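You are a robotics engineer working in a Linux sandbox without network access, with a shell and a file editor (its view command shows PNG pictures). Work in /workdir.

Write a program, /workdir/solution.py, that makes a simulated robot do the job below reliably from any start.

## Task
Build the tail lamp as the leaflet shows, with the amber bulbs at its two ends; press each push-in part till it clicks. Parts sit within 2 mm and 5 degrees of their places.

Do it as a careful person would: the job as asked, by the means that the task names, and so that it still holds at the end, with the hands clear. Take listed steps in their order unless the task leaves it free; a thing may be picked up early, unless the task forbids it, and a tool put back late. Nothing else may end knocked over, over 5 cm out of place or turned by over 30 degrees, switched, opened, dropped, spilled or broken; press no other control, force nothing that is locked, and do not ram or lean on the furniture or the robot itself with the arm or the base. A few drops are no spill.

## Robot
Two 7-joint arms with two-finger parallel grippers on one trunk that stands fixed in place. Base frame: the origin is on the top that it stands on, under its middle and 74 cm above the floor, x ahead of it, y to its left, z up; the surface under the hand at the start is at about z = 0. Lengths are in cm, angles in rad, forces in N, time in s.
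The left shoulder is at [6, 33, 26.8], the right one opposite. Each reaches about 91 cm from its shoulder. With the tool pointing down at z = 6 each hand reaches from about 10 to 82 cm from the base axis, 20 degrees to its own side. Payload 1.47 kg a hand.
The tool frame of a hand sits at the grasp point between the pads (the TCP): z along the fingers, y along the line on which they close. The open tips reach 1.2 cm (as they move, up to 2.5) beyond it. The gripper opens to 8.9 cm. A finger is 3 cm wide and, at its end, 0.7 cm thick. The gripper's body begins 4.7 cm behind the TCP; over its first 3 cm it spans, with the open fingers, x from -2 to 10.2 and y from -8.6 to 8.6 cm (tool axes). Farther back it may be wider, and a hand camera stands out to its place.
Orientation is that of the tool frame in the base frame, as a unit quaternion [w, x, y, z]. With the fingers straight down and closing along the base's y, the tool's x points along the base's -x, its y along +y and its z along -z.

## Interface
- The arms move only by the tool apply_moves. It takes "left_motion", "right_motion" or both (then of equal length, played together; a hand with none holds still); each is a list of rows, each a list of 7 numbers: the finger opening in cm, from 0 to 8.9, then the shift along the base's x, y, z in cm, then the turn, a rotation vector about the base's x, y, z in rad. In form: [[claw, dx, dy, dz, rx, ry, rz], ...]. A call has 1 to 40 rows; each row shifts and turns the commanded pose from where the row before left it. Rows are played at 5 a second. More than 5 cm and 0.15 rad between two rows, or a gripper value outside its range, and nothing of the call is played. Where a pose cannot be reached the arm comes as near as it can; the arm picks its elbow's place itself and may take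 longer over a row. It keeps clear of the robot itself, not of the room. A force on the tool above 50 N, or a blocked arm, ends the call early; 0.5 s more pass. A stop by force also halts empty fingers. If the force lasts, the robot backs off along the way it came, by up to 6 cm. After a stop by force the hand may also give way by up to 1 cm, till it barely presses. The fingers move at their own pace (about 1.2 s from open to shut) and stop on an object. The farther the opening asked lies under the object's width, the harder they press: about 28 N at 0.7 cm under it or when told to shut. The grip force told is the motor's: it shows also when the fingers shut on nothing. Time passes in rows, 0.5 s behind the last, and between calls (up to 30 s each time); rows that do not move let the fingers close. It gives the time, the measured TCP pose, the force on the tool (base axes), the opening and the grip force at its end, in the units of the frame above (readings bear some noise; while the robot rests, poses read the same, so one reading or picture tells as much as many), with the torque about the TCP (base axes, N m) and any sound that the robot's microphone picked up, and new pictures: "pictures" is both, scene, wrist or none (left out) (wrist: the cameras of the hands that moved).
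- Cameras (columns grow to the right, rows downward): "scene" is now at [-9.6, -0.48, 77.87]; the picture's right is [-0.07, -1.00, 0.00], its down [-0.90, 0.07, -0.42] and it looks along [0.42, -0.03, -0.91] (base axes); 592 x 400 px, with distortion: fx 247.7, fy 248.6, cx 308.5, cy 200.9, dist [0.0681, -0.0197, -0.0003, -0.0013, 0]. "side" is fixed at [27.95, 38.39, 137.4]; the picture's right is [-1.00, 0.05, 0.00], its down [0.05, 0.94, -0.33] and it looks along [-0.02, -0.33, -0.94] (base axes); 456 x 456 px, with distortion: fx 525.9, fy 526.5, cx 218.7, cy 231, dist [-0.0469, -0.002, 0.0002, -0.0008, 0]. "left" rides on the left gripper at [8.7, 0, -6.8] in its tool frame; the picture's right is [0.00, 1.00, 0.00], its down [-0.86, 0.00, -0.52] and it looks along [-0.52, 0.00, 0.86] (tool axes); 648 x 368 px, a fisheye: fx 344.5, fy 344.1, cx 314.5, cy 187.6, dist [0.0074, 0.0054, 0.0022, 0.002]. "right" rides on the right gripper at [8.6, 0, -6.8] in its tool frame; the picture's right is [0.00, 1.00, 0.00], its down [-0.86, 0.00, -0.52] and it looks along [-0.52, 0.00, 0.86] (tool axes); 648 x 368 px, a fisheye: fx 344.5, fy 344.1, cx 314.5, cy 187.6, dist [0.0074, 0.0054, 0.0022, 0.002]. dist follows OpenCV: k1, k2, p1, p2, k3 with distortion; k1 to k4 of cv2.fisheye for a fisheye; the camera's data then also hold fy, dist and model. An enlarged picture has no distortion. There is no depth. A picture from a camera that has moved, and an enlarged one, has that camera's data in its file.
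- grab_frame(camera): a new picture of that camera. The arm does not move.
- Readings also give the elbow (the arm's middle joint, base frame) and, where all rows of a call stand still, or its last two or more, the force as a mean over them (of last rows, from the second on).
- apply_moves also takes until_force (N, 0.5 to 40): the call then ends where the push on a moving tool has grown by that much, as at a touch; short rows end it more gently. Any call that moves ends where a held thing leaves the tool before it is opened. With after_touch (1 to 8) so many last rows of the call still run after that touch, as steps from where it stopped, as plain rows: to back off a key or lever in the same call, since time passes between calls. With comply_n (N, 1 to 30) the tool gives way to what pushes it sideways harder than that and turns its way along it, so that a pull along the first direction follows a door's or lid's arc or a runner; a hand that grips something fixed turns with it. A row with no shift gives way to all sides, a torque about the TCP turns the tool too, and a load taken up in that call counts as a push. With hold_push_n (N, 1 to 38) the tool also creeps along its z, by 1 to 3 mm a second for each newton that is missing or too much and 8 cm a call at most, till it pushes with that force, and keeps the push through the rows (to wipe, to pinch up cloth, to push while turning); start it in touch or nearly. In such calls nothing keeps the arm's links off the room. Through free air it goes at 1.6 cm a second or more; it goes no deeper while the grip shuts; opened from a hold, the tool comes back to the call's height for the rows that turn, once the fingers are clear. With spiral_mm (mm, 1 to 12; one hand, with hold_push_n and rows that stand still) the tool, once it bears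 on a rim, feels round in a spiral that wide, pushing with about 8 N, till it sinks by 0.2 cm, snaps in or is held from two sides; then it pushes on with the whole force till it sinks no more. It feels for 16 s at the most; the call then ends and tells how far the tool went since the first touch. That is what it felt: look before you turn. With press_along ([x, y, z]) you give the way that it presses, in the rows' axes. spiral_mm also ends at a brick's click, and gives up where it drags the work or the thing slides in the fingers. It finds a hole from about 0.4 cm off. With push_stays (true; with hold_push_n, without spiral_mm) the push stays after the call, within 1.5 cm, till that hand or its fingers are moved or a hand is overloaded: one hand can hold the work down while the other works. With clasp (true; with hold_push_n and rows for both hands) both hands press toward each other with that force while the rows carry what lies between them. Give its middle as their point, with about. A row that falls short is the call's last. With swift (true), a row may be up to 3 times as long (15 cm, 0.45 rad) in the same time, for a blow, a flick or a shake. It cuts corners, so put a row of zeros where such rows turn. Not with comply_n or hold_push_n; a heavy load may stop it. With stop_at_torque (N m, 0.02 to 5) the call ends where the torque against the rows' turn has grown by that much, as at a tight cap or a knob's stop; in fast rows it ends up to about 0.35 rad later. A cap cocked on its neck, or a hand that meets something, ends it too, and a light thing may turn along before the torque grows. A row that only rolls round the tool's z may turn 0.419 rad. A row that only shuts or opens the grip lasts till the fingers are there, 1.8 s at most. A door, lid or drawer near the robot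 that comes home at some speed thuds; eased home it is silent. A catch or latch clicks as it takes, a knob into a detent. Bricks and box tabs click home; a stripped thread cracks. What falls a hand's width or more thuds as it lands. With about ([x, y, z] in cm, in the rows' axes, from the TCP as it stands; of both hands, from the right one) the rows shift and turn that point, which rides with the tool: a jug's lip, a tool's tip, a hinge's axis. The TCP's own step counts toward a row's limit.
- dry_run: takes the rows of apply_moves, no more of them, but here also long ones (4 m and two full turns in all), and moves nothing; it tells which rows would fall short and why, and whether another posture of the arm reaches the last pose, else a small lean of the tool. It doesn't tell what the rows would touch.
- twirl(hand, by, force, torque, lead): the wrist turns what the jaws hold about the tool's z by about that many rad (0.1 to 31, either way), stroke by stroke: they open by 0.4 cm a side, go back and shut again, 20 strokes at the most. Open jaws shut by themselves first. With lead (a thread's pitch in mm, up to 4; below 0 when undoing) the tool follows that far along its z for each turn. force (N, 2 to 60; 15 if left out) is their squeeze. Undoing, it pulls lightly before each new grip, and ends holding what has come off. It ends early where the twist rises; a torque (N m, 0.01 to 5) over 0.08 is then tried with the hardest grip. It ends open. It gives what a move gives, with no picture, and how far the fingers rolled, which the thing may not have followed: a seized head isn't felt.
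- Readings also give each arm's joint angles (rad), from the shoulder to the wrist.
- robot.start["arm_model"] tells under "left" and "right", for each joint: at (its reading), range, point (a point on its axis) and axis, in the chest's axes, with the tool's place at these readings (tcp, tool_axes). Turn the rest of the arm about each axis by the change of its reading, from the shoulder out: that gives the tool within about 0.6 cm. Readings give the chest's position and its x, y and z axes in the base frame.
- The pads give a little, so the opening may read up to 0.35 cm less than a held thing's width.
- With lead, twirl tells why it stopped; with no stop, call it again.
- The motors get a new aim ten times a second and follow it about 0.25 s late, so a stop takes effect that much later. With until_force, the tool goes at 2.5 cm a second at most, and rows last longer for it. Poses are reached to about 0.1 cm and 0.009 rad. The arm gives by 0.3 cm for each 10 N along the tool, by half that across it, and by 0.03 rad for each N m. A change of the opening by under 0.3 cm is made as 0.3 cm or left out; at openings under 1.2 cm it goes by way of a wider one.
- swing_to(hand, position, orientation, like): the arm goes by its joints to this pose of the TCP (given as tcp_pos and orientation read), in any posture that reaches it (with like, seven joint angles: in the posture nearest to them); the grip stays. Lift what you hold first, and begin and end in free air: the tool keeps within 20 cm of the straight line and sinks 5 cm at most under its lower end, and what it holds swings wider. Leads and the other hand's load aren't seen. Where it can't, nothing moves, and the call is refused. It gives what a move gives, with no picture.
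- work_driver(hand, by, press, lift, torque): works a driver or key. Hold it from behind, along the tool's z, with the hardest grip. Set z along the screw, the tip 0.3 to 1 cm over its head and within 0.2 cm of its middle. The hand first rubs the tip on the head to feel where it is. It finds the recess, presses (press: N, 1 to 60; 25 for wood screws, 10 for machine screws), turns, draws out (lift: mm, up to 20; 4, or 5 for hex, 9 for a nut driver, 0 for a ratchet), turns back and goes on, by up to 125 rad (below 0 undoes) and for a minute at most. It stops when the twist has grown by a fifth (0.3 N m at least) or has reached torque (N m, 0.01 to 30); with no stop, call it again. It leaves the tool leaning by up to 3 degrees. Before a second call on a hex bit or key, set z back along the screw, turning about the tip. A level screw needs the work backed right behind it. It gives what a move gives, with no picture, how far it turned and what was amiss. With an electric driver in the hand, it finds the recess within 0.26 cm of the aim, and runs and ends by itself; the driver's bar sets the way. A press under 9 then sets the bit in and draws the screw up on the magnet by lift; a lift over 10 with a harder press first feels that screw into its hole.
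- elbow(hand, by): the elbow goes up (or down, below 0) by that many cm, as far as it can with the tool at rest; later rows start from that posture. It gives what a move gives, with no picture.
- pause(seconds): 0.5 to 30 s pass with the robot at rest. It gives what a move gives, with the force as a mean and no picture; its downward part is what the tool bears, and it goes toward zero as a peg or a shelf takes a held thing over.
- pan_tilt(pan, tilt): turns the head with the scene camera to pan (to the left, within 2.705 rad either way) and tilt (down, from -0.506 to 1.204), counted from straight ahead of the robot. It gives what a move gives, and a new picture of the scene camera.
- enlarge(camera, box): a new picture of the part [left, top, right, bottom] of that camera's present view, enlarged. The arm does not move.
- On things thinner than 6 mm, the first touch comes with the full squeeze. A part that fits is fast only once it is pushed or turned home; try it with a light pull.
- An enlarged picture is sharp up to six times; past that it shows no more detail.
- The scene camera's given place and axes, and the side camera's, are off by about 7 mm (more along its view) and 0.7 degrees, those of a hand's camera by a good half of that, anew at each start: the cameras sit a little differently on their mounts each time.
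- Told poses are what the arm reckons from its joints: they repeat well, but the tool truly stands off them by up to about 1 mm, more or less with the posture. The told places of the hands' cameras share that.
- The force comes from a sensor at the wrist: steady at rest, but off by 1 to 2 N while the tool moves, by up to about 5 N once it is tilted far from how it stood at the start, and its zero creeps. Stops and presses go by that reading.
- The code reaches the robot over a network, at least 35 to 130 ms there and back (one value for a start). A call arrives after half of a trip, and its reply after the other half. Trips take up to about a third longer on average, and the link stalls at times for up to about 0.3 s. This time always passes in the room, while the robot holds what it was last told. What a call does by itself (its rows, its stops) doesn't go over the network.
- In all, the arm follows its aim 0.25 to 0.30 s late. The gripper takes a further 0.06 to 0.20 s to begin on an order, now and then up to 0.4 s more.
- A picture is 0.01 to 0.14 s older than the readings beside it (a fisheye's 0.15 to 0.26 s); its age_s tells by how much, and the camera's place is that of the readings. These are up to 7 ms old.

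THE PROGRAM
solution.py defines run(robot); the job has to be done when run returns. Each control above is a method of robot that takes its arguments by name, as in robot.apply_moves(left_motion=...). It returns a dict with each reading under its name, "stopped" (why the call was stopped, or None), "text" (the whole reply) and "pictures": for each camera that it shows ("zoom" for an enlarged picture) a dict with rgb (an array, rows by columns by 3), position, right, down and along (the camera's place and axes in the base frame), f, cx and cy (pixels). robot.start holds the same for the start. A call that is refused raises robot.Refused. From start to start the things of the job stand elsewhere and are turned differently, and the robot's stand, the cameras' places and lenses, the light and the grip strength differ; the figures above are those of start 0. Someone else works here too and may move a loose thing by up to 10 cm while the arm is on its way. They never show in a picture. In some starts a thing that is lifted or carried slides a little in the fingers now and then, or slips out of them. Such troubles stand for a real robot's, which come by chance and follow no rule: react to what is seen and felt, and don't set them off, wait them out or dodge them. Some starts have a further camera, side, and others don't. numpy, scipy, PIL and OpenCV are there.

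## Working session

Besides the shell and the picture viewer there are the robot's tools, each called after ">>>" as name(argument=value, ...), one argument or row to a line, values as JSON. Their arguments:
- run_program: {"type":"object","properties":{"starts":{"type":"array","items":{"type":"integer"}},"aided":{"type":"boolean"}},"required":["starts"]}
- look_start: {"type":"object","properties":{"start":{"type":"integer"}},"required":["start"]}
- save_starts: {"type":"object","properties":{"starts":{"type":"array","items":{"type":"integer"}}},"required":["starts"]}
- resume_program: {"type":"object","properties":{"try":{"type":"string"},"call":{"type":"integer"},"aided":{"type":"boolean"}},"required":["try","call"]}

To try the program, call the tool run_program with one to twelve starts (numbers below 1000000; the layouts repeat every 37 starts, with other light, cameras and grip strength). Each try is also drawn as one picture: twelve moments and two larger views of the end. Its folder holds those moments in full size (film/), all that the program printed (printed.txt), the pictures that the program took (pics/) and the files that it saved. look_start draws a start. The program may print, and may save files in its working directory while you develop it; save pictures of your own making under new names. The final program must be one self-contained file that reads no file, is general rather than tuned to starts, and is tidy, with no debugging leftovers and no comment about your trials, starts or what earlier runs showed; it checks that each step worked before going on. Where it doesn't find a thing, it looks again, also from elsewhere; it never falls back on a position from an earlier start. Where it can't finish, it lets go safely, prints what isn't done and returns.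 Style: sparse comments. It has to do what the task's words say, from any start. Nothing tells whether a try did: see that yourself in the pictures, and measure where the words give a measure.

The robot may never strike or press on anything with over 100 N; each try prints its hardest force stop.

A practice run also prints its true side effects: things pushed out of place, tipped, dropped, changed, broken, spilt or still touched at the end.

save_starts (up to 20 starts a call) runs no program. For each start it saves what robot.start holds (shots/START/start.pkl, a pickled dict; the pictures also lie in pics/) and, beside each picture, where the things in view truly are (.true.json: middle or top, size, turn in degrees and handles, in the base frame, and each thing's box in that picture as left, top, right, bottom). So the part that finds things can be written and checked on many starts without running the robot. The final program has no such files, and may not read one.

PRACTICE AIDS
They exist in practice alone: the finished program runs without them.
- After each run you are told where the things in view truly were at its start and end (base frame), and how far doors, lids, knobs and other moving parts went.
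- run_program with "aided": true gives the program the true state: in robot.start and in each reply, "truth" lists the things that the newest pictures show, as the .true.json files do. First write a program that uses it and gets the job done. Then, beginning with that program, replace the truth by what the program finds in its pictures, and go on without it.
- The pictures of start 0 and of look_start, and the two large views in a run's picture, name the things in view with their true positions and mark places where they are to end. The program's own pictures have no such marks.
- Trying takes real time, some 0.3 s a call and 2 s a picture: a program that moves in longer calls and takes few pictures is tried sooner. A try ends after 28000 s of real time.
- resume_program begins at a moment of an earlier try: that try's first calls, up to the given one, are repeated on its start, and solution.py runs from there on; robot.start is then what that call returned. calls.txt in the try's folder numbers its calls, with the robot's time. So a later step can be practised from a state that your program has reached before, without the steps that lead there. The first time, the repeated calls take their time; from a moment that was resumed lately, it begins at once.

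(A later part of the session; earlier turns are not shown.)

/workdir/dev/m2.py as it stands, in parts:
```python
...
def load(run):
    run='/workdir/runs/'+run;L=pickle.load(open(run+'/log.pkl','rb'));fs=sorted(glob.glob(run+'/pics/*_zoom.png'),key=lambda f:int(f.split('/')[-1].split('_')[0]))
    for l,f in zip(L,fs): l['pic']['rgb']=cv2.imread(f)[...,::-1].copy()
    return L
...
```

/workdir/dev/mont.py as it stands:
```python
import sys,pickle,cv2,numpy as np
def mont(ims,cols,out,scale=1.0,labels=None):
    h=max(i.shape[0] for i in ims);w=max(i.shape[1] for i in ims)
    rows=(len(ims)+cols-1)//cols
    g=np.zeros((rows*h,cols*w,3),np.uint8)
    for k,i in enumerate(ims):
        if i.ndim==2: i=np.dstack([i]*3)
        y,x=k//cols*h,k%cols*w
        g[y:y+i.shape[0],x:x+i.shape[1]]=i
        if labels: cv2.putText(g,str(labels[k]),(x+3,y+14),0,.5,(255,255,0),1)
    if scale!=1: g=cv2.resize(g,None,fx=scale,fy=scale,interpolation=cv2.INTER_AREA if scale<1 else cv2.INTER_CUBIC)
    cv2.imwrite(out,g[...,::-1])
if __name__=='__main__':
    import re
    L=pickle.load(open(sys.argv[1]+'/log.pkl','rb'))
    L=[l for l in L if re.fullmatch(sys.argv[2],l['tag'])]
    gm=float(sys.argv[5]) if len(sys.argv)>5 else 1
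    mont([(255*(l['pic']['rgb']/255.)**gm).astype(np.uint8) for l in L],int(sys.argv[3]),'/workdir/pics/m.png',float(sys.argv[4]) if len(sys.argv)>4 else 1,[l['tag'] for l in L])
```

View /workdir/pics/m.png

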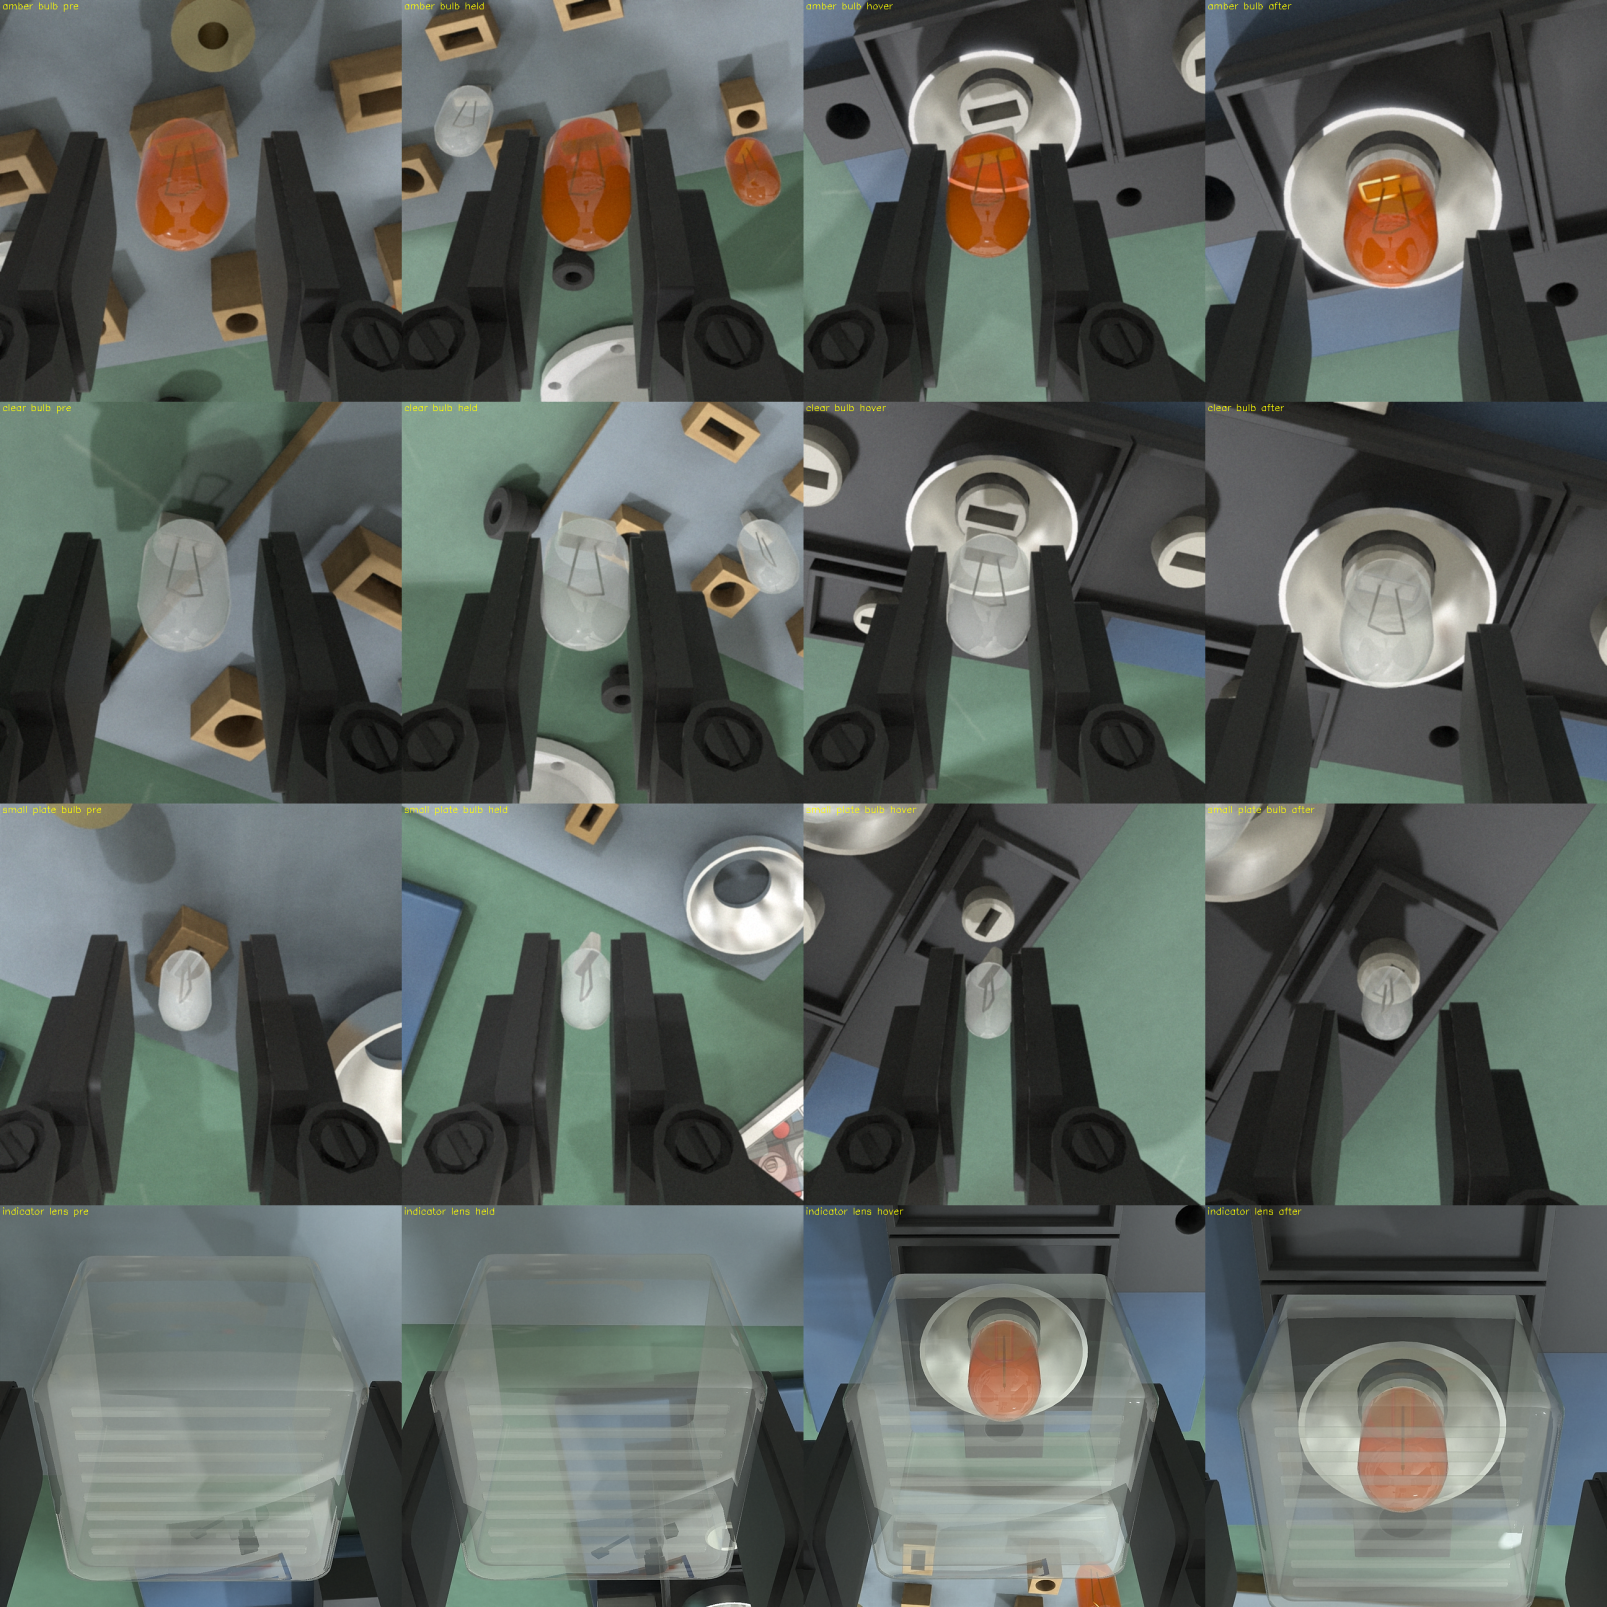

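```bash
cd /workdir; python3 dev/mont.py runs/005_start9 '(R|L)\d' 5 .55 .8; python3 -c "
import pickle;L=pickle.load(open('runs/005_start9/log.pkl','rb'));print([(l['tag'],round(l['pic']['f'])) for l in L])"; cat dev/e2.py | head -20
```

```text
[('R0', 989), ('R0sc', 259), ('R1', 989), ('R1sc', 259), ('R2', 989), ('R2sc', 259), ('R3', 989), ('R3sc', 259), ('R4', 989), ('R4sc', 259), ('R5', 989), ('R5sc', 259), ('R6', 989), ('R6sc', 259), ('L0', 989), ('L0sc', 259), ('L1', 989), ('L1sc', 259), ('L2', 989), ('L2sc', 259), ('L3', 989), ('L3sc', 259), ('L4', 989), ('L4sc', 259), ('L5', 989), ('L5sc', 259), ('F0', 989), ('F1', 989), ('own2', 344), ('F2', 989), ('F3', 989), ('own5.8', 344), ('F4', 989), ('F5', 344)]
def run(robot):
    x=X(robot)
    def both(tag):
        x.snap('scene',tag+'sc'); 
    try:
        x.swing('right',[35,-25,28],DOWN)
        for i,(t,yaw,pit) in enumerate((([31,-29,2],0,.3),([31,-29,2],-1.57,.9),([31,-29,2],np.pi,.9),([19,-24,2],np.pi,.9),([19,-24,2],-2.2,.8),([41,-38,1],-1.2,.8),([47,-25,2],0,.7))):
            x.slook('right',t,25,yaw,pit); x.zoom('right','R%d'%i,3); both('R%d'%i)
        x.swing('right',[35,-25,28],DOWN)
        for i,(t,yaw,pit) in enumerate((([20,25,1],np.pi,.8),([20,25,1],1.57,.9),([19,42,1],np.pi,.8),([27,45,1],1.57,.9),([28,36,2],np.pi,1.),([28,36,2],1.57,.9))):
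            x.slook('left',t,25,yaw,pit); x.zoom('left','L%d'%i,3); both('L%d'%i)
        x.swing('left',[35,8,20],DOWN)
        x.lookat('right',np.array([35,-20,23.]),[35,8,22]); x.zoom('right','F0',3)
        x.raw('left',[[2,0,0,0,0,0,0]]); x.zoom('right','F1',3); x.snap('left','own2')
        x.swing('left',[35,8,20],Rz(np.pi/2)@DOWN); x.zoom('right','F2',3)
        x.raw('left',[[5.8,0,0,0,0,0,0]]); x.zoom('right','F3',3);x.snap('left','own5.8')
        x.raw('left',[[8.9,0,0,0,0,0,0]]); x.zoom('right','F4',3);x.snap('right','F5')
    finally: x.save()
```

View /workdir/pics/m.png

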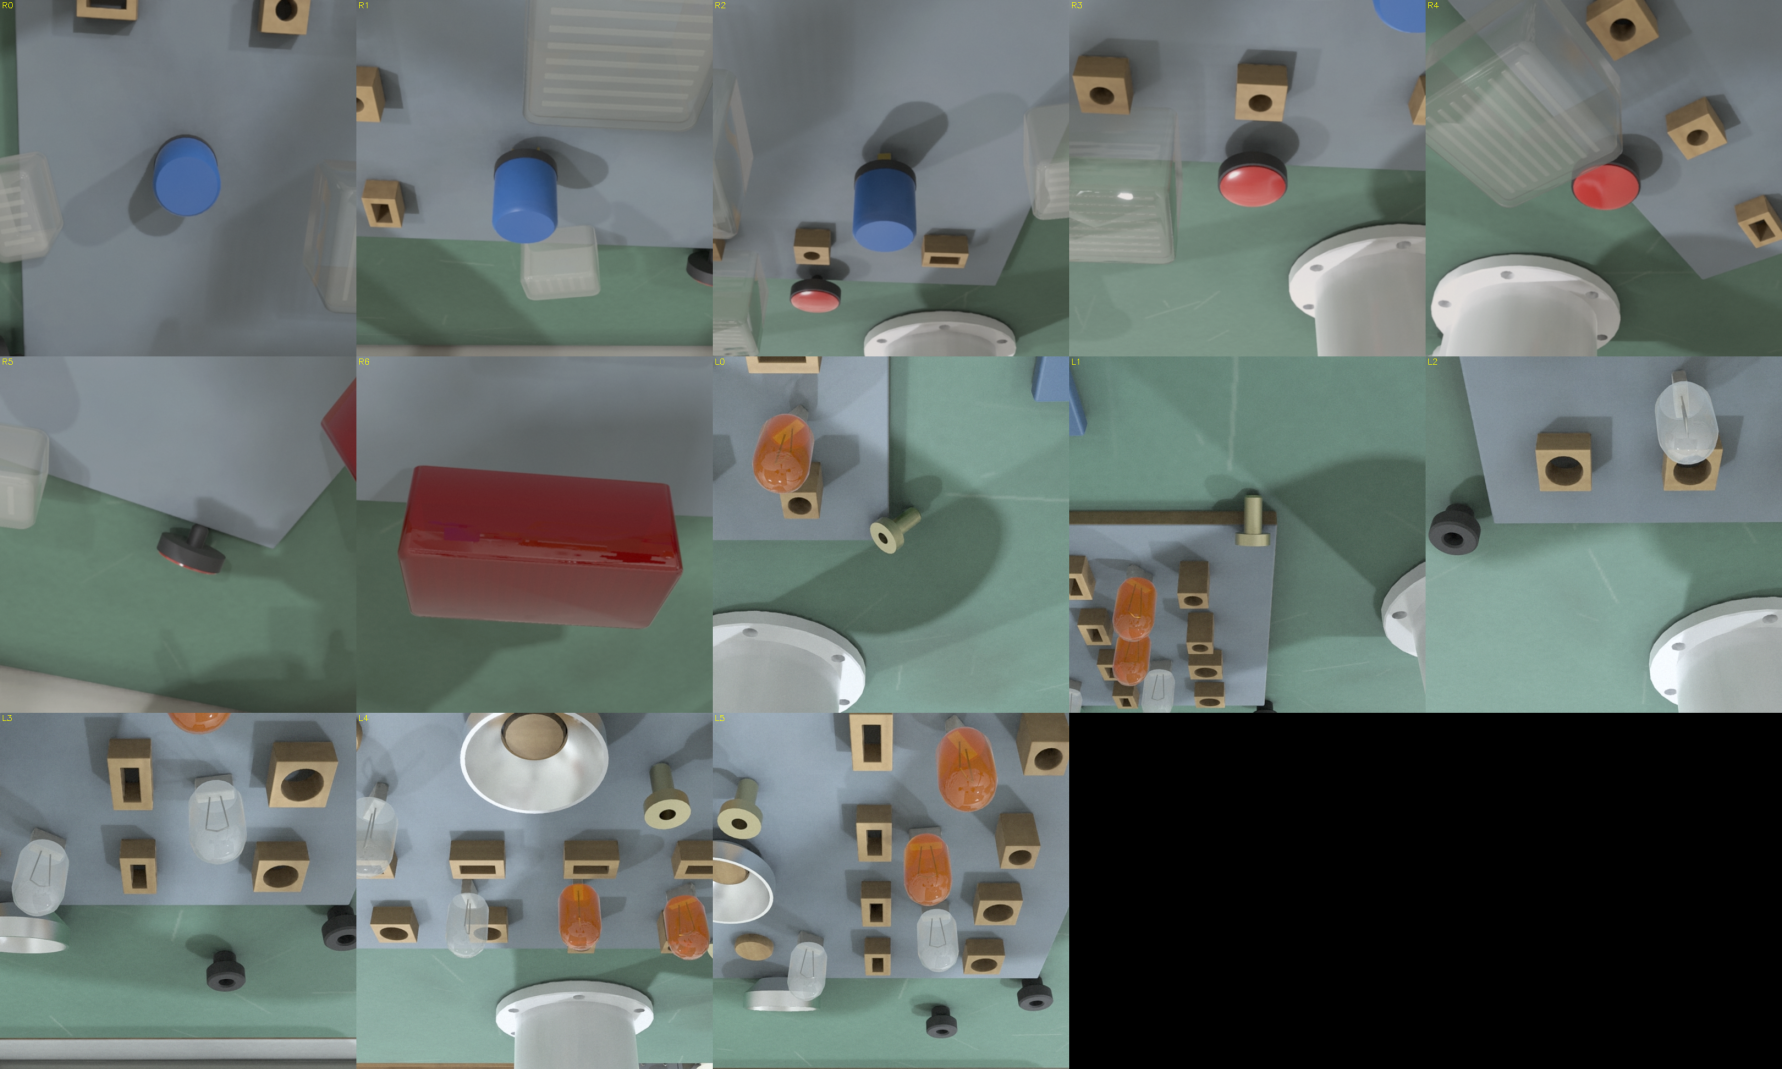

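```bash
cd /workdir; cat src/a_geom.py src/b_kin.py src/e_arm.py dev/e4.py > solution.py
```

```text
(no output)
```

>>> run_program(
  starts=[2,4,7,8,9,10,11,13,16,17],
  aided=true,
)

```text
start 2: the program ran to its end; ended at 66 s after 48 calls; force stops 0; side effects: none; picture: runs/009_start2/film.png
truly, at the start (base frame, cm): tail lamp housing middle [35.5, -0.9, 1.9], turned 78.0 degrees; reflector cup middle [41.5, 41.8, 1.8], turned 50.0 degrees; reflector cup middle [52.5, 43.0, 1.4], turned 68.0 degrees; reflector cup middle [50.1, 21.2, 1.8], turned -15.0 degrees; reflector cup middle [52.9, 34.0, 1.4], turned 123.0 degrees; steel collar middle [37.6, 25.9, 2.0], turned 138.0 degrees; steel collar middle [38.9, 19.5, 1.1], turned -86.0 degrees; amber bulb middle [33.8, 28.7, 3.0], turned -90.0 degrees; clear bulb middle [32.5, 41.7, 2.8], turned 20.0 degrees; clear bulb middle [33.8, 33.7, 3.0], turned -90.0 degrees; amber bulb middle [24.4, 22.8, 2.8], turned -3.0 degrees; small plate bulb middle [40.8, 23.7, 2.3], turned -90.0 degrees; red lens middle [47.3, -27.3, 3.2], turned -90.0 degrees; indicator lens middle [36.5, -24.1, 3.2], turned -19.0 degrees; indicator lens middle [39.8, -37.0, 3.2], turned -98.0 degrees; small plate lens middle [49.8, -43.1, 2.2], turned 89.0 degrees
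truly, at the end (base frame, cm): tail lamp housing middle [35.5, -0.9, 1.9], turned 78.0 degrees; reflector cup middle [41.5, 41.8, 1.8], turned 50.0 degrees; reflector cup middle [52.5, 43.0, 1.4], turned 68.0 degrees; reflector cup middle [50.1, 21.2, 1.8], turned -15.0 degrees; reflector cup middle [52.9, 34.0, 1.4], turned 123.0 degrees; steel collar middle [37.6, 25.9, 2.0], turned 138.0 degrees; steel collar middle [38.9, 19.5, 1.1], turned -86.0 degrees; amber bulb middle [33.8, 28.7, 3.0], turned -90.0 degrees; clear bulb middle [32.5, 41.7, 2.8], turned 20.0 degrees; clear bulb middle [33.8, 33.7, 3.0], turned -90.0 degrees; amber bulb middle [24.4, 22.8, 2.8], turned -3.0 degrees; small plate bulb middle [40.8, 23.7, 2.3], turned -90.0 degrees; red lens middle [47.3, -27.3, 3.2], turned -90.0 degrees; indicator lens middle [36.5, -24.1, 3.2], turned -19.0 degrees; indicator lens middle [39.8, -37.0, 3.2], turned -98.0 degrees; small plate lens middle [49.8, -43.1, 2.2], turned 89.0 degrees

start 4: the program ran to its end; ended at 66 s after 49 calls; force stops 0; side effects: none; picture: runs/009_start4/film.png
truly, at the start (base frame, cm): tail lamp housing middle [33.5, -4.1, 1.9], turned 178.0 degrees; reflector cup middle [51.6, 34.8, 1.8], turned -164.0 degrees; reflector cup middle [46.9, 19.4, 1.5], turned -9.0 degrees; reflector cup middle [40.8, 38.2, 1.8], turned -90.0 degrees; reflector cup middle [40.8, 31.2, 1.8], turned -90.0 degrees; steel collar middle [39.3, 19.7, 1.0], turned -142.0 degrees; steel collar middle [52.3, 20.4, 1.1], turned 16.0 degrees; amber bulb middle [20.1, 27.8, 1.0], turned 110.0 degrees; clear bulb middle [34.4, 43.2, 1.9], turned 63.0 degrees; clear bulb middle [33.8, 33.7, 3.0], turned -90.0 degrees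; amber bulb middle [32.1, 24.5, 2.8], turned -162.0 degrees; small plate bulb middle [40.8, 23.7, 2.3], turned -90.0 degrees; red lens middle [50.1, -29.9, 3.2], turned -66.0 degrees; indicator lens middle [35.3, -31.5, 3.2], turned -18.0 degrees; indicator lens middle [36.5, -41.4, 3.2], turned -48.0 degrees; small plate lens middle [50.9, -40.7, 2.5], turned 103.0 degrees
truly, at the end (base frame, cm): tail lamp housing middle [33.5, -4.1, 1.9], turned 178.0 degrees; reflector cup middle [51.6, 34.8, 1.8], turned -164.0 degrees; reflector cup middle [46.9, 19.4, 1.5], turned -9.0 degrees; reflector cup middle [40.8, 38.2, 1.8], turned -90.0 degrees; reflector cup middle [40.8, 31.2, 1.8], turned -90.0 degrees; steel collar middle [39.3, 19.7, 1.0], turned -142.0 degrees; steel collar middle [52.3, 20.4, 1.1], turned 16.0 degrees; amber bulb middle [20.1, 27.8, 1.0], turned 110.0 degrees; clear bulb middle [34.4, 43.2, 1.9], turned 63.0 degrees; clear bulb middle [33.8, 33.7, 3.0], turned -90.0 degrees; amber bulb middle [32.1, 24.5, 2.8], turned -162.0 degrees; small plate bulb middle [40.8, 23.7, 2.3], turned -90.0 degrees; red lens middle [50.1, -29.9, 3.2], turned -66.0 degrees; indicator lens middle [35.3, -31.5, 3.2], turned -18.0 degrees; indicator lens middle [36.5, -41.4, 3.2], turned -48.0 degrees; small plate lens middle [50.9, -40.7, 2.5], turned 103.0 degrees

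start 7: the program ran to its end; ended at 69 s after 49 calls; force stops 0; side effects: none; picture: runs/009_start7/film.png
truly, at the start (base frame, cm): tail lamp housing middle [25.9, 1.3, 1.9], turned 161.0 degrees; reflector cup middle [47.7, 32.1, 1.5], turned 106.0 degrees; reflector cup middle [44.5, 24.0, 1.8], turned -127.0 degrees; reflector cup middle [33.6, 40.3, 1.8], turned 53.0 degrees; reflector cup middle [35.8, 31.2, 1.8], turned -90.0 degrees; steel collar middle [17.9, 27.8, 1.1], turned -33.0 degrees; steel collar middle [19.7, 19.0, 0.6], turned 11.0 degrees; amber bulb middle [28.8, 28.7, 3.0], turned -90.0 degrees; clear bulb middle [26.3, 41.1, 2.8], turned -105.0 degrees; clear bulb middle [28.8, 33.7, 3.0], turned -90.0 degrees; amber bulb middle [33.1, 23.0, 2.8], turned 66.0 degrees; small plate bulb middle [38.3, 21.6, 2.1], turned -36.0 degrees; red lens middle [41.4, -24.0, 3.2], turned -81.0 degrees; indicator lens middle [27.4, -21.2, 3.2], turned 48.0 degrees; indicator lens middle [33.2, -35.6, 3.2], turned -65.0 degrees; small plate lens middle [40.4, -41.9, 1.3], turned -17.0 degrees
truly, at the end (base frame, cm): tail lamp housing middle [25.9, 1.3, 1.9], turned 161.0 degrees; reflector cup middle [47.7, 32.1, 1.5], turned 106.0 degrees; reflector cup middle [44.5, 24.0, 1.8], turned -127.0 degrees; reflector cup middle [33.6, 40.3, 1.8], turned 53.0 degrees; reflector cup middle [35.8, 31.2, 1.8], turned -90.0 degrees; steel collar middle [17.9, 27.8, 1.1], turned -33.0 degrees; steel collar middle [19.7, 19.0, 0.6], turned 11.0 degrees; amber bulb middle [28.8, 28.7, 3.0], turned -90.0 degrees; clear bulb middle [26.3, 41.1, 2.8], turned -105.0 degrees; clear bulb middle [28.8, 33.7, 3.0], turned -90.0 degrees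; amber bulb middle [33.1, 23.0, 2.8], turned 66.0 degrees; small plate bulb middle [38.3, 21.6, 2.1], turned -36.0 degrees; red lens middle [41.4, -24.0, 3.2], turned -81.0 degrees; indicator lens middle [27.4, -21.2, 3.2], turned 48.0 degrees; indicator lens middle [33.2, -35.6, 3.2], turned -65.0 degrees; small plate lens middle [40.4, -41.9, 1.3], turned -17.0 degrees

start 8: the program ran to its end; ended at 69 s after 48 calls; force stops 0; side effects: none; picture: runs/009_start8/film.png
truly, at the start (base frame, cm): tail lamp housing middle [36.8, 4.1, 1.9], turned -89.0 degrees; reflector cup middle [46.2, 47.2, 1.5], turned -132.0 degrees; reflector cup middle [47.8, 37.2, 1.4], turned 23.0 degrees; reflector cup middle [43.8, 29.1, 1.8], turned -34.0 degrees; reflector cup middle [34.2, 46.7, 1.8], turned 77.0 degrees; steel collar middle [32.2, 26.2, 2.0], turned 15.0 degrees; steel collar middle [32.1, 36.5, 2.0], turned -135.0 degrees; amber bulb middle [28.8, 33.7, 3.0], turned -90.0 degrees; clear bulb middle [28.8, 43.7, 3.0], turned -90.0 degrees; clear bulb middle [28.8, 38.7, 3.0], turned -90.0 degrees; amber bulb middle [26.9, 25.9, 2.8], turned 154.0 degrees; small plate bulb middle [31.7, 30.5, 2.1], turned 161.0 degrees; red lens middle [47.9, -24.4, 3.0], turned 175.0 degrees; indicator lens middle [28.5, -29.8, 3.2], turned 133.0 degrees; indicator lens middle [46.3, -35.8, 2.9], turned 84.0 degrees; small plate lens middle [40.6, -16.2, 2.5], turned 84.0 degrees
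truly, at the end (base frame, cm): tail lamp housing middle [36.8, 4.1, 1.9], turned -89.0 degrees; reflector cup middle [46.2, 47.2, 1.5], turned -132.0 degrees; reflector cup middle [47.8, 37.2, 1.4], turned 23.0 degrees; reflector cup middle [43.8, 29.1, 1.8], turned -34.0 degrees; reflector cup middle [34.2, 46.7, 1.8], turned 77.0 degrees; steel collar middle [32.2, 26.2, 2.0], turned 15.0 degrees; steel collar middle [32.1, 36.5, 2.0], turned -135.0 degrees; amber bulb middle [28.8, 33.7, 3.0], turned -90.0 degrees; clear bulb middle [28.8, 43.7, 3.0], turned -90.0 degrees; clear bulb middle [28.8, 38.7, 3.0], turned -90.0 degrees; amber bulb middle [26.9, 25.9, 2.8], turned 154.0 degrees; small plate bulb middle [31.7, 30.5, 2.1], turned 161.0 degrees; red lens middle [47.9, -24.4, 3.0], turned 175.0 degrees; indicator lens middle [28.5, -29.8, 3.2], turned 133.0 degrees; indicator lens middle [46.3, -35.8, 2.9], turned 84.0 degrees; small plate lens middle [40.6, -16.2, 2.5], turned 84.0 degrees

start 9: the program ran to its end; ended at 71 s after 49 calls; force stops 0; side effects: none; picture: runs/009_start9/film.png
truly, at the start (base frame, cm): tail lamp housing middle [34.5, 4.0, 1.9], turned -89.0 degrees; reflector cup middle [45.8, 26.1, 1.8], turned 52.0 degrees; reflector cup middle [43.8, 33.4, 1.8], turned 3.0 degrees; reflector cup middle [34.9, 48.3, 1.4], turned 163.0 degrees; reflector cup middle [35.8, 36.2, 1.8], turned -90.0 degrees; steel collar middle [19.9, 24.7, 1.0], turned 7.0 degrees; steel collar middle [33.8, 31.5, 2.0], turned 19.0 degrees; amber bulb middle [26.6, 34.1, 2.8], turned -174.0 degrees; clear bulb middle [32.5, 42.4, 2.8], turned 147.0 degrees; clear bulb middle [25.8, 39.4, 2.8], turned -171.0 degrees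; amber bulb middle [25.6, 28.9, 2.8], turned -50.0 degrees; small plate bulb middle [38.7, 24.4, 1.2], turned 29.0 degrees; red lens middle [47.4, -24.9, 3.0], turned 85.0 degrees; indicator lens middle [33.6, -19.6, 3.2], turned -93.0 degrees; indicator lens middle [19.6, -17.9, 3.2], turned -3.0 degrees; small plate lens middle [32.4, -36.3, 2.5], turned 10.0 degrees
truly, at the end (base frame, cm): tail lamp housing middle [34.5, 4.0, 1.9], turned -89.0 degrees; reflector cup middle [45.8, 26.1, 1.8], turned 52.0 degrees; reflector cup middle [43.8, 33.4, 1.8], turned 3.0 degrees; reflector cup middle [34.9, 48.3, 1.4], turned 163.0 degrees; reflector cup middle [35.8, 36.2, 1.8], turned -90.0 degrees; steel collar middle [19.9, 24.7, 1.0], turned 7.0 degrees; steel collar middle [33.8, 31.5, 2.0], turned 19.0 degrees; amber bulb middle [26.6, 34.1, 2.8], turned -174.0 degrees; clear bulb middle [32.5, 42.4, 2.8], turned 147.0 degrees; clear bulb middle [25.8, 39.4, 2.8], turned -171.0 degrees; amber bulb middle [25.6, 28.9, 2.8], turned -50.0 degrees; small plate bulb middle [38.7, 24.4, 1.2], turned 29.0 degrees; red lens middle [47.4, -24.9, 3.0], turned 85.0 degrees; indicator lens middle [33.6, -19.6, 3.2], turned -93.0 degrees; indicator lens middle [19.6, -17.9, 3.2], turned -3.0 degrees; small plate lens middle [32.4, -36.3, 2.5], turned 10.0 degrees

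start 10: the program ran to its end; ended at 66 s after 48 calls; force stops 0; side effects: none; picture: runs/009_start10/film.png
truly, at the start (base frame, cm): tail lamp housing middle [29.5, -4.9, 1.9], turned -177.0 degrees; reflector cup middle [44.2, 36.4, 1.8], turned -19.0 degrees; reflector cup middle [47.6, 21.9, 1.5], turned -76.0 degrees; reflector cup middle [35.8, 33.2, 1.8], turned -90.0 degrees; reflector cup middle [37.3, 14.3, 1.5], turned -107.0 degrees; steel collar middle [38.6, 21.4, 2.0], turned -135.0 degrees; steel collar middle [22.7, 20.3, 2.0], turned -78.0 degrees; amber bulb middle [28.8, 23.7, 3.0], turned -90.0 degrees; clear bulb middle [28.8, 33.7, 3.0], turned -90.0 degrees; clear bulb middle [26.3, 28.1, 2.8], turned 1.0 degrees; amber bulb middle [24.9, 9.7, 1.0], turned 60.0 degrees; small plate bulb middle [30.7, 13.7, 0.6], turned -6.0 degrees; red lens middle [46.1, -27.4, 3.0], turned -90.0 degrees; indicator lens middle [34.7, -26.6, 3.2], turned 89.0 degrees; indicator lens middle [34.7, -38.6, 3.2], turned -86.0 degrees; small plate lens middle [16.3, -33.3, 1.3], turned 109.0 degrees
truly, at the end (base frame, cm): tail lamp housing middle [29.5, -4.9, 1.9], turned -177.0 degrees; reflector cup middle [44.2, 36.4, 1.8], turned -19.0 degrees; reflector cup middle [47.6, 21.9, 1.5], turned -76.0 degrees; reflector cup middle [35.8, 33.2, 1.8], turned -90.0 degrees; reflector cup middle [37.3, 14.3, 1.5], turned -107.0 degrees; steel collar middle [38.6, 21.4, 2.0], turned -135.0 degrees; steel collar middle [22.7, 20.3, 2.0], turned -78.0 degrees; amber bulb middle [28.8, 23.7, 3.0], turned -90.0 degrees; clear bulb middle [28.8, 33.7, 3.0], turned -90.0 degrees; clear bulb middle [26.3, 28.1, 2.8], turned 1.0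 degrees; amber bulb middle [24.9, 9.7, 1.0], turned 60.0 degrees; small plate bulb middle [30.7, 13.7, 0.6], turned -6.0 degrees; red lens middle [46.1, -27.4, 3.0], turned -90.0 degrees; indicator lens middle [34.7, -26.6, 3.2], turned 89.0 degrees; indicator lens middle [34.7, -38.6, 3.2], turned -86.0 degrees; small plate lens middle [16.3, -33.3, 1.3], turned 109.0 degrees

start 11: the program ran to its end; ended at 67 s after 49 calls; force stops 0; side effects: none; picture: runs/009_start11/film.png
truly, at the start (base frame, cm): tail lamp housing middle [32.3, 4.3, 1.9], turned -93.0 degrees; reflector cup middle [47.7, 46.6, 1.4], turned 88.0 degrees; reflector cup middle [45.7, 35.5, 1.8], turned 75.0 degrees; reflector cup middle [35.8, 43.2, 1.8], turned -90.0 degrees; reflector cup middle [40.6, 27.1, 1.8], turned 95.0 degrees; steel collar middle [19.6, 33.0, 2.0], turned -30.0 degrees; steel collar middle [47.2, 28.9, 1.1], turned -60.0 degrees; amber bulb middle [31.1, 32.6, 2.8], turned 95.0 degrees; clear bulb middle [28.8, 43.7, 3.0], turned -90.0 degrees; clear bulb middle [26.0, 39.2, 1.9], turned -73.0 degrees; amber bulb middle [34.0, 24.3, 1.9], turned 158.0 degrees; small plate bulb middle [35.8, 28.7, 2.3], turned -90.0 degrees; red lens middle [46.2, -16.0, 2.9], turned 91.0 degrees; indicator lens middle [30.5, -19.2, 3.2], turned 69.0 degrees; indicator lens middle [29.6, -31.8, 3.2], turned -11.0 degrees; small plate lens middle [44.4, -29.2, 2.5], turned 85.0 degrees
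truly, at the end (base frame, cm): tail lamp housing middle [32.3, 4.3, 1.9], turned -93.0 degrees; reflector cup middle [47.7, 46.6, 1.4], turned 88.0 degrees; reflector cup middle [45.7, 35.5, 1.8], turned 75.0 degrees; reflector cup middle [35.8, 43.2, 1.8], turned -90.0 degrees; reflector cup middle [40.6, 27.1, 1.8], turned 95.0 degrees; steel collar middle [19.6, 33.0, 2.0], turned -30.0 degrees; steel collar middle [47.2, 28.9, 1.1], turned -60.0 degrees; amber bulb middle [31.1, 32.6, 2.8], turned 95.0 degrees; clear bulb middle [28.8, 43.7, 3.0], turned -90.0 degrees; clear bulb middle [26.0, 39.2, 1.9], turned -73.0 degrees; amber bulb middle [34.0, 24.3, 1.9], turned 158.0 degrees; small plate bulb middle [35.8, 28.7, 2.3], turned -90.0 degrees; red lens middle [46.2, -16.0, 2.9], turned 91.0 degrees; indicator lens middle [30.5, -19.2, 3.2], turned 69.0 degrees; indicator lens middle [29.6, -31.8, 3.2], turned -11.0 degrees; small plate lens middle [44.4, -29.2, 2.5], turned 85.0 degrees

start 13: the program ran to its end; ended at 71 s after 49 calls; force stops 0; side effects: none; picture: runs/009_start13/film.png
truly, at the start (base frame, cm): tail lamp housing middle [32.6, 7.4, 1.9], turned 90.0 degrees; reflector cup middle [47.0, 47.3, 1.4], turned -29.0 degrees; reflector cup middle [47.7, 33.7, 1.5], turned 32.0 degrees; reflector cup middle [35.8, 43.2, 1.8], turned -90.0 degrees; reflector cup middle [35.8, 36.2, 1.8], turned -90.0 degrees; steel collar middle [20.1, 26.6, 2.0], turned -174.0 degrees; steel collar middle [26.1, 25.7, 2.0], turned 23.0 degrees; amber bulb middle [28.8, 33.7, 3.0], turned -90.0 degrees; clear bulb middle [30.1, 46.6, 2.8], turned 130.0 degrees; clear bulb middle [28.8, 38.7, 3.0], turned -90.0 degrees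; amber bulb middle [33.5, 29.1, 2.8], turned -97.0 degrees; small plate bulb middle [37.0, 27.5, 2.1], turned -170.0 degrees; red lens middle [47.6, -35.8, 2.8], turned 20.0 degrees; indicator lens middle [36.6, -13.1, 2.8], turned 175.0 degrees; indicator lens middle [44.9, -14.3, 2.9], turned 123.0 degrees; small plate lens middle [33.1, -40.2, 1.3], turned 7.0 degrees
truly, at the end (base frame, cm): tail lamp housing middle [32.6, 7.4, 1.9], turned 90.0 degrees; reflector cup middle [47.0, 47.3, 1.4], turned -29.0 degrees; reflector cup middle [47.7, 33.7, 1.5], turned 32.0 degrees; reflector cup middle [35.8, 43.2, 1.8], turned -90.0 degrees; reflector cup middle [35.8, 36.2, 1.8], turned -90.0 degrees; steel collar middle [20.1, 26.6, 2.0], turned -174.0 degrees; steel collar middle [26.1, 25.7, 2.0], turned 23.0 degrees; amber bulb middle [28.8, 33.7, 3.0], turned -90.0 degrees; clear bulb middle [30.1, 46.6, 2.8], turned 130.0 degrees; clear bulb middle [28.8, 38.7, 3.0], turned -90.0 degrees; amber bulb middle [33.5, 29.1, 2.8], turned -97.0 degrees; small plate bulb middle [37.0, 27.5, 2.1], turned -170.0 degrees; red lens middle [47.6, -35.8, 2.8], turned 20.0 degrees; indicator lens middle [36.6, -13.1, 2.8], turned 175.0 degrees; indicator lens middle [44.9, -14.3, 2.9], turned 123.0 degrees; small plate lens middle [33.1, -40.2, 1.3], turned 7.0 degrees

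start 16: the program ran to its end; ended at 68 s after 48 calls; force stops 0; side effects: none; picture: runs/009_start16/film.png
truly, at the start (base frame, cm): tail lamp housing middle [24.6, 3.6, 1.9], turned 146.0 degrees; reflector cup middle [46.9, 46.5, 1.5], turned 45.0 degrees; reflector cup middle [44.0, 27.8, 1.8], turned 107.0 degrees; reflector cup middle [35.8, 43.2, 1.8], turned -90.0 degrees; reflector cup middle [35.8, 36.2, 1.8], turned -90.0 degrees; steel collar middle [20.5, 27.6, 2.0], turned -123.0 degrees; steel collar middle [26.0, 26.4, 2.0], turned -162.0 degrees; amber bulb middle [25.9, 37.3, 1.9], turned -136.0 degrees; clear bulb middle [28.8, 43.7, 3.0], turned -90.0 degrees; clear bulb middle [28.8, 38.7, 3.0], turned -90.0 degrees; amber bulb middle [32.4, 27.3, 2.8], turned -151.0 degrees; small plate bulb middle [35.8, 28.7, 2.3], turned -90.0 degrees; red lens middle [42.7, -22.4, 3.2], turned -93.0 degrees; indicator lens middle [18.0, -19.9, 2.9], turned -172.0 degrees; indicator lens middle [33.6, -28.0, 3.2], turned -93.0 degrees; small plate lens middle [38.8, -35.9, 2.5], turned 68.0 degrees
truly, at the end (base frame, cm): tail lamp housing middle [24.6, 3.6, 1.9], turned 146.0 degrees; reflector cup middle [46.9, 46.5, 1.5], turned 45.0 degrees; reflector cup middle [44.0, 27.8, 1.8], turned 107.0 degrees; reflector cup middle [35.8, 43.2, 1.8], turned -90.0 degrees; reflector cup middle [35.8, 36.2, 1.8], turned -90.0 degrees; steel collar middle [20.5, 27.6, 2.0], turned -123.0 degrees; steel collar middle [26.0, 26.4, 2.0], turned -162.0 degrees; amber bulb middle [25.9, 37.3, 1.9], turned -136.0 degrees; clear bulb middle [28.8, 43.7, 3.0], turned -90.0 degrees; clear bulb middle [28.8, 38.7, 3.0], turned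 -90.0 degrees; amber bulb middle [32.4, 27.3, 2.8], turned -151.0 degrees; small plate bulb middle [35.8, 28.7, 2.3], turned -90.0 degrees; red lens middle [42.7, -22.4, 3.2], turned -93.0 degrees; indicator lens middle [18.0, -19.9, 2.9], turned -172.0 degrees; indicator lens middle [33.6, -28.0, 3.2], turned -93.0 degrees; small plate lens middle [38.8, -35.9, 2.5], turned 68.0 degrees

start 17: the program ran to its end; ended at 64 s after 48 calls; force stops 0; side effects: none; picture: runs/009_start17/film.png
truly, at the start (base frame, cm): tail lamp housing middle [35.0, 7.1, 1.9], turned 174.0 degrees; reflector cup middle [51.2, 28.7, 1.8], turned -33.0 degrees; reflector cup middle [27.4, 24.0, 1.4], turned -16.0 degrees; reflector cup middle [47.6, 46.2, 1.8], turned 105.0 degrees; reflector cup middle [40.8, 36.2, 1.8], turned -90.0 degrees; steel collar middle [52.6, 38.0, 1.1], turned 6.0 degrees; steel collar middle [35.8, 24.1, 0.6], turned 6.0 degrees; amber bulb middle [33.8, 33.7, 3.0], turned -90.0 degrees; clear bulb middle [33.8, 43.7, 3.0], turned -90.0 degrees; clear bulb middle [36.9, 38.6, 1.9], turned 88.0 degrees; amber bulb middle [26.5, 30.3, 2.8], turned -27.0 degrees; small plate bulb middle [37.0, 28.7, 2.1], turned 106.0 degrees; red lens middle [47.8, -19.0, 3.2], turned -100.0 degrees; indicator lens middle [37.6, -15.3, 3.2], turned -132.0 degrees; indicator lens middle [23.5, -28.3, 2.9], turned -175.0 degrees; small plate lens middle [45.1, -27.6, 2.5], turned -179.0 degrees
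truly, at the end (base frame, cm): tail lamp housing middle [35.0, 7.1, 1.9], turned 174.0 degrees; reflector cup middle [51.2, 28.7, 1.8], turned -33.0 degrees; reflector cup middle [27.4, 24.0, 1.4], turned -16.0 degrees; reflector cup middle [47.6, 46.2, 1.8], turned 105.0 degrees; reflector cup middle [40.8, 36.2, 1.8], turned -90.0 degrees; steel collar middle [52.6, 38.0, 1.1], turned 6.0 degrees; steel collar middle [35.8, 24.1, 0.6], turned 6.0 degrees; amber bulb middle [33.8, 33.7, 3.0], turned -90.0 degrees; clear bulb middle [33.8, 43.7, 3.0], turned -90.0 degrees; clear bulb middle [36.9, 38.6, 1.9], turned 88.0 degrees; amber bulb middle [26.5, 30.3, 2.8], turned -27.0 degrees; small plate bulb middle [37.0, 28.7, 2.1], turned 106.0 degrees; red lens middle [47.8, -19.0, 3.2], turned -100.0 degrees; indicator lens middle [37.6, -15.3, 3.2], turned -132.0 degrees; indicator lens middle [23.5, -28.3, 2.9], turned -175.0 degrees; small plate lens middle [45.1, -27.6, 2.5], turned -179.0 degrees
```

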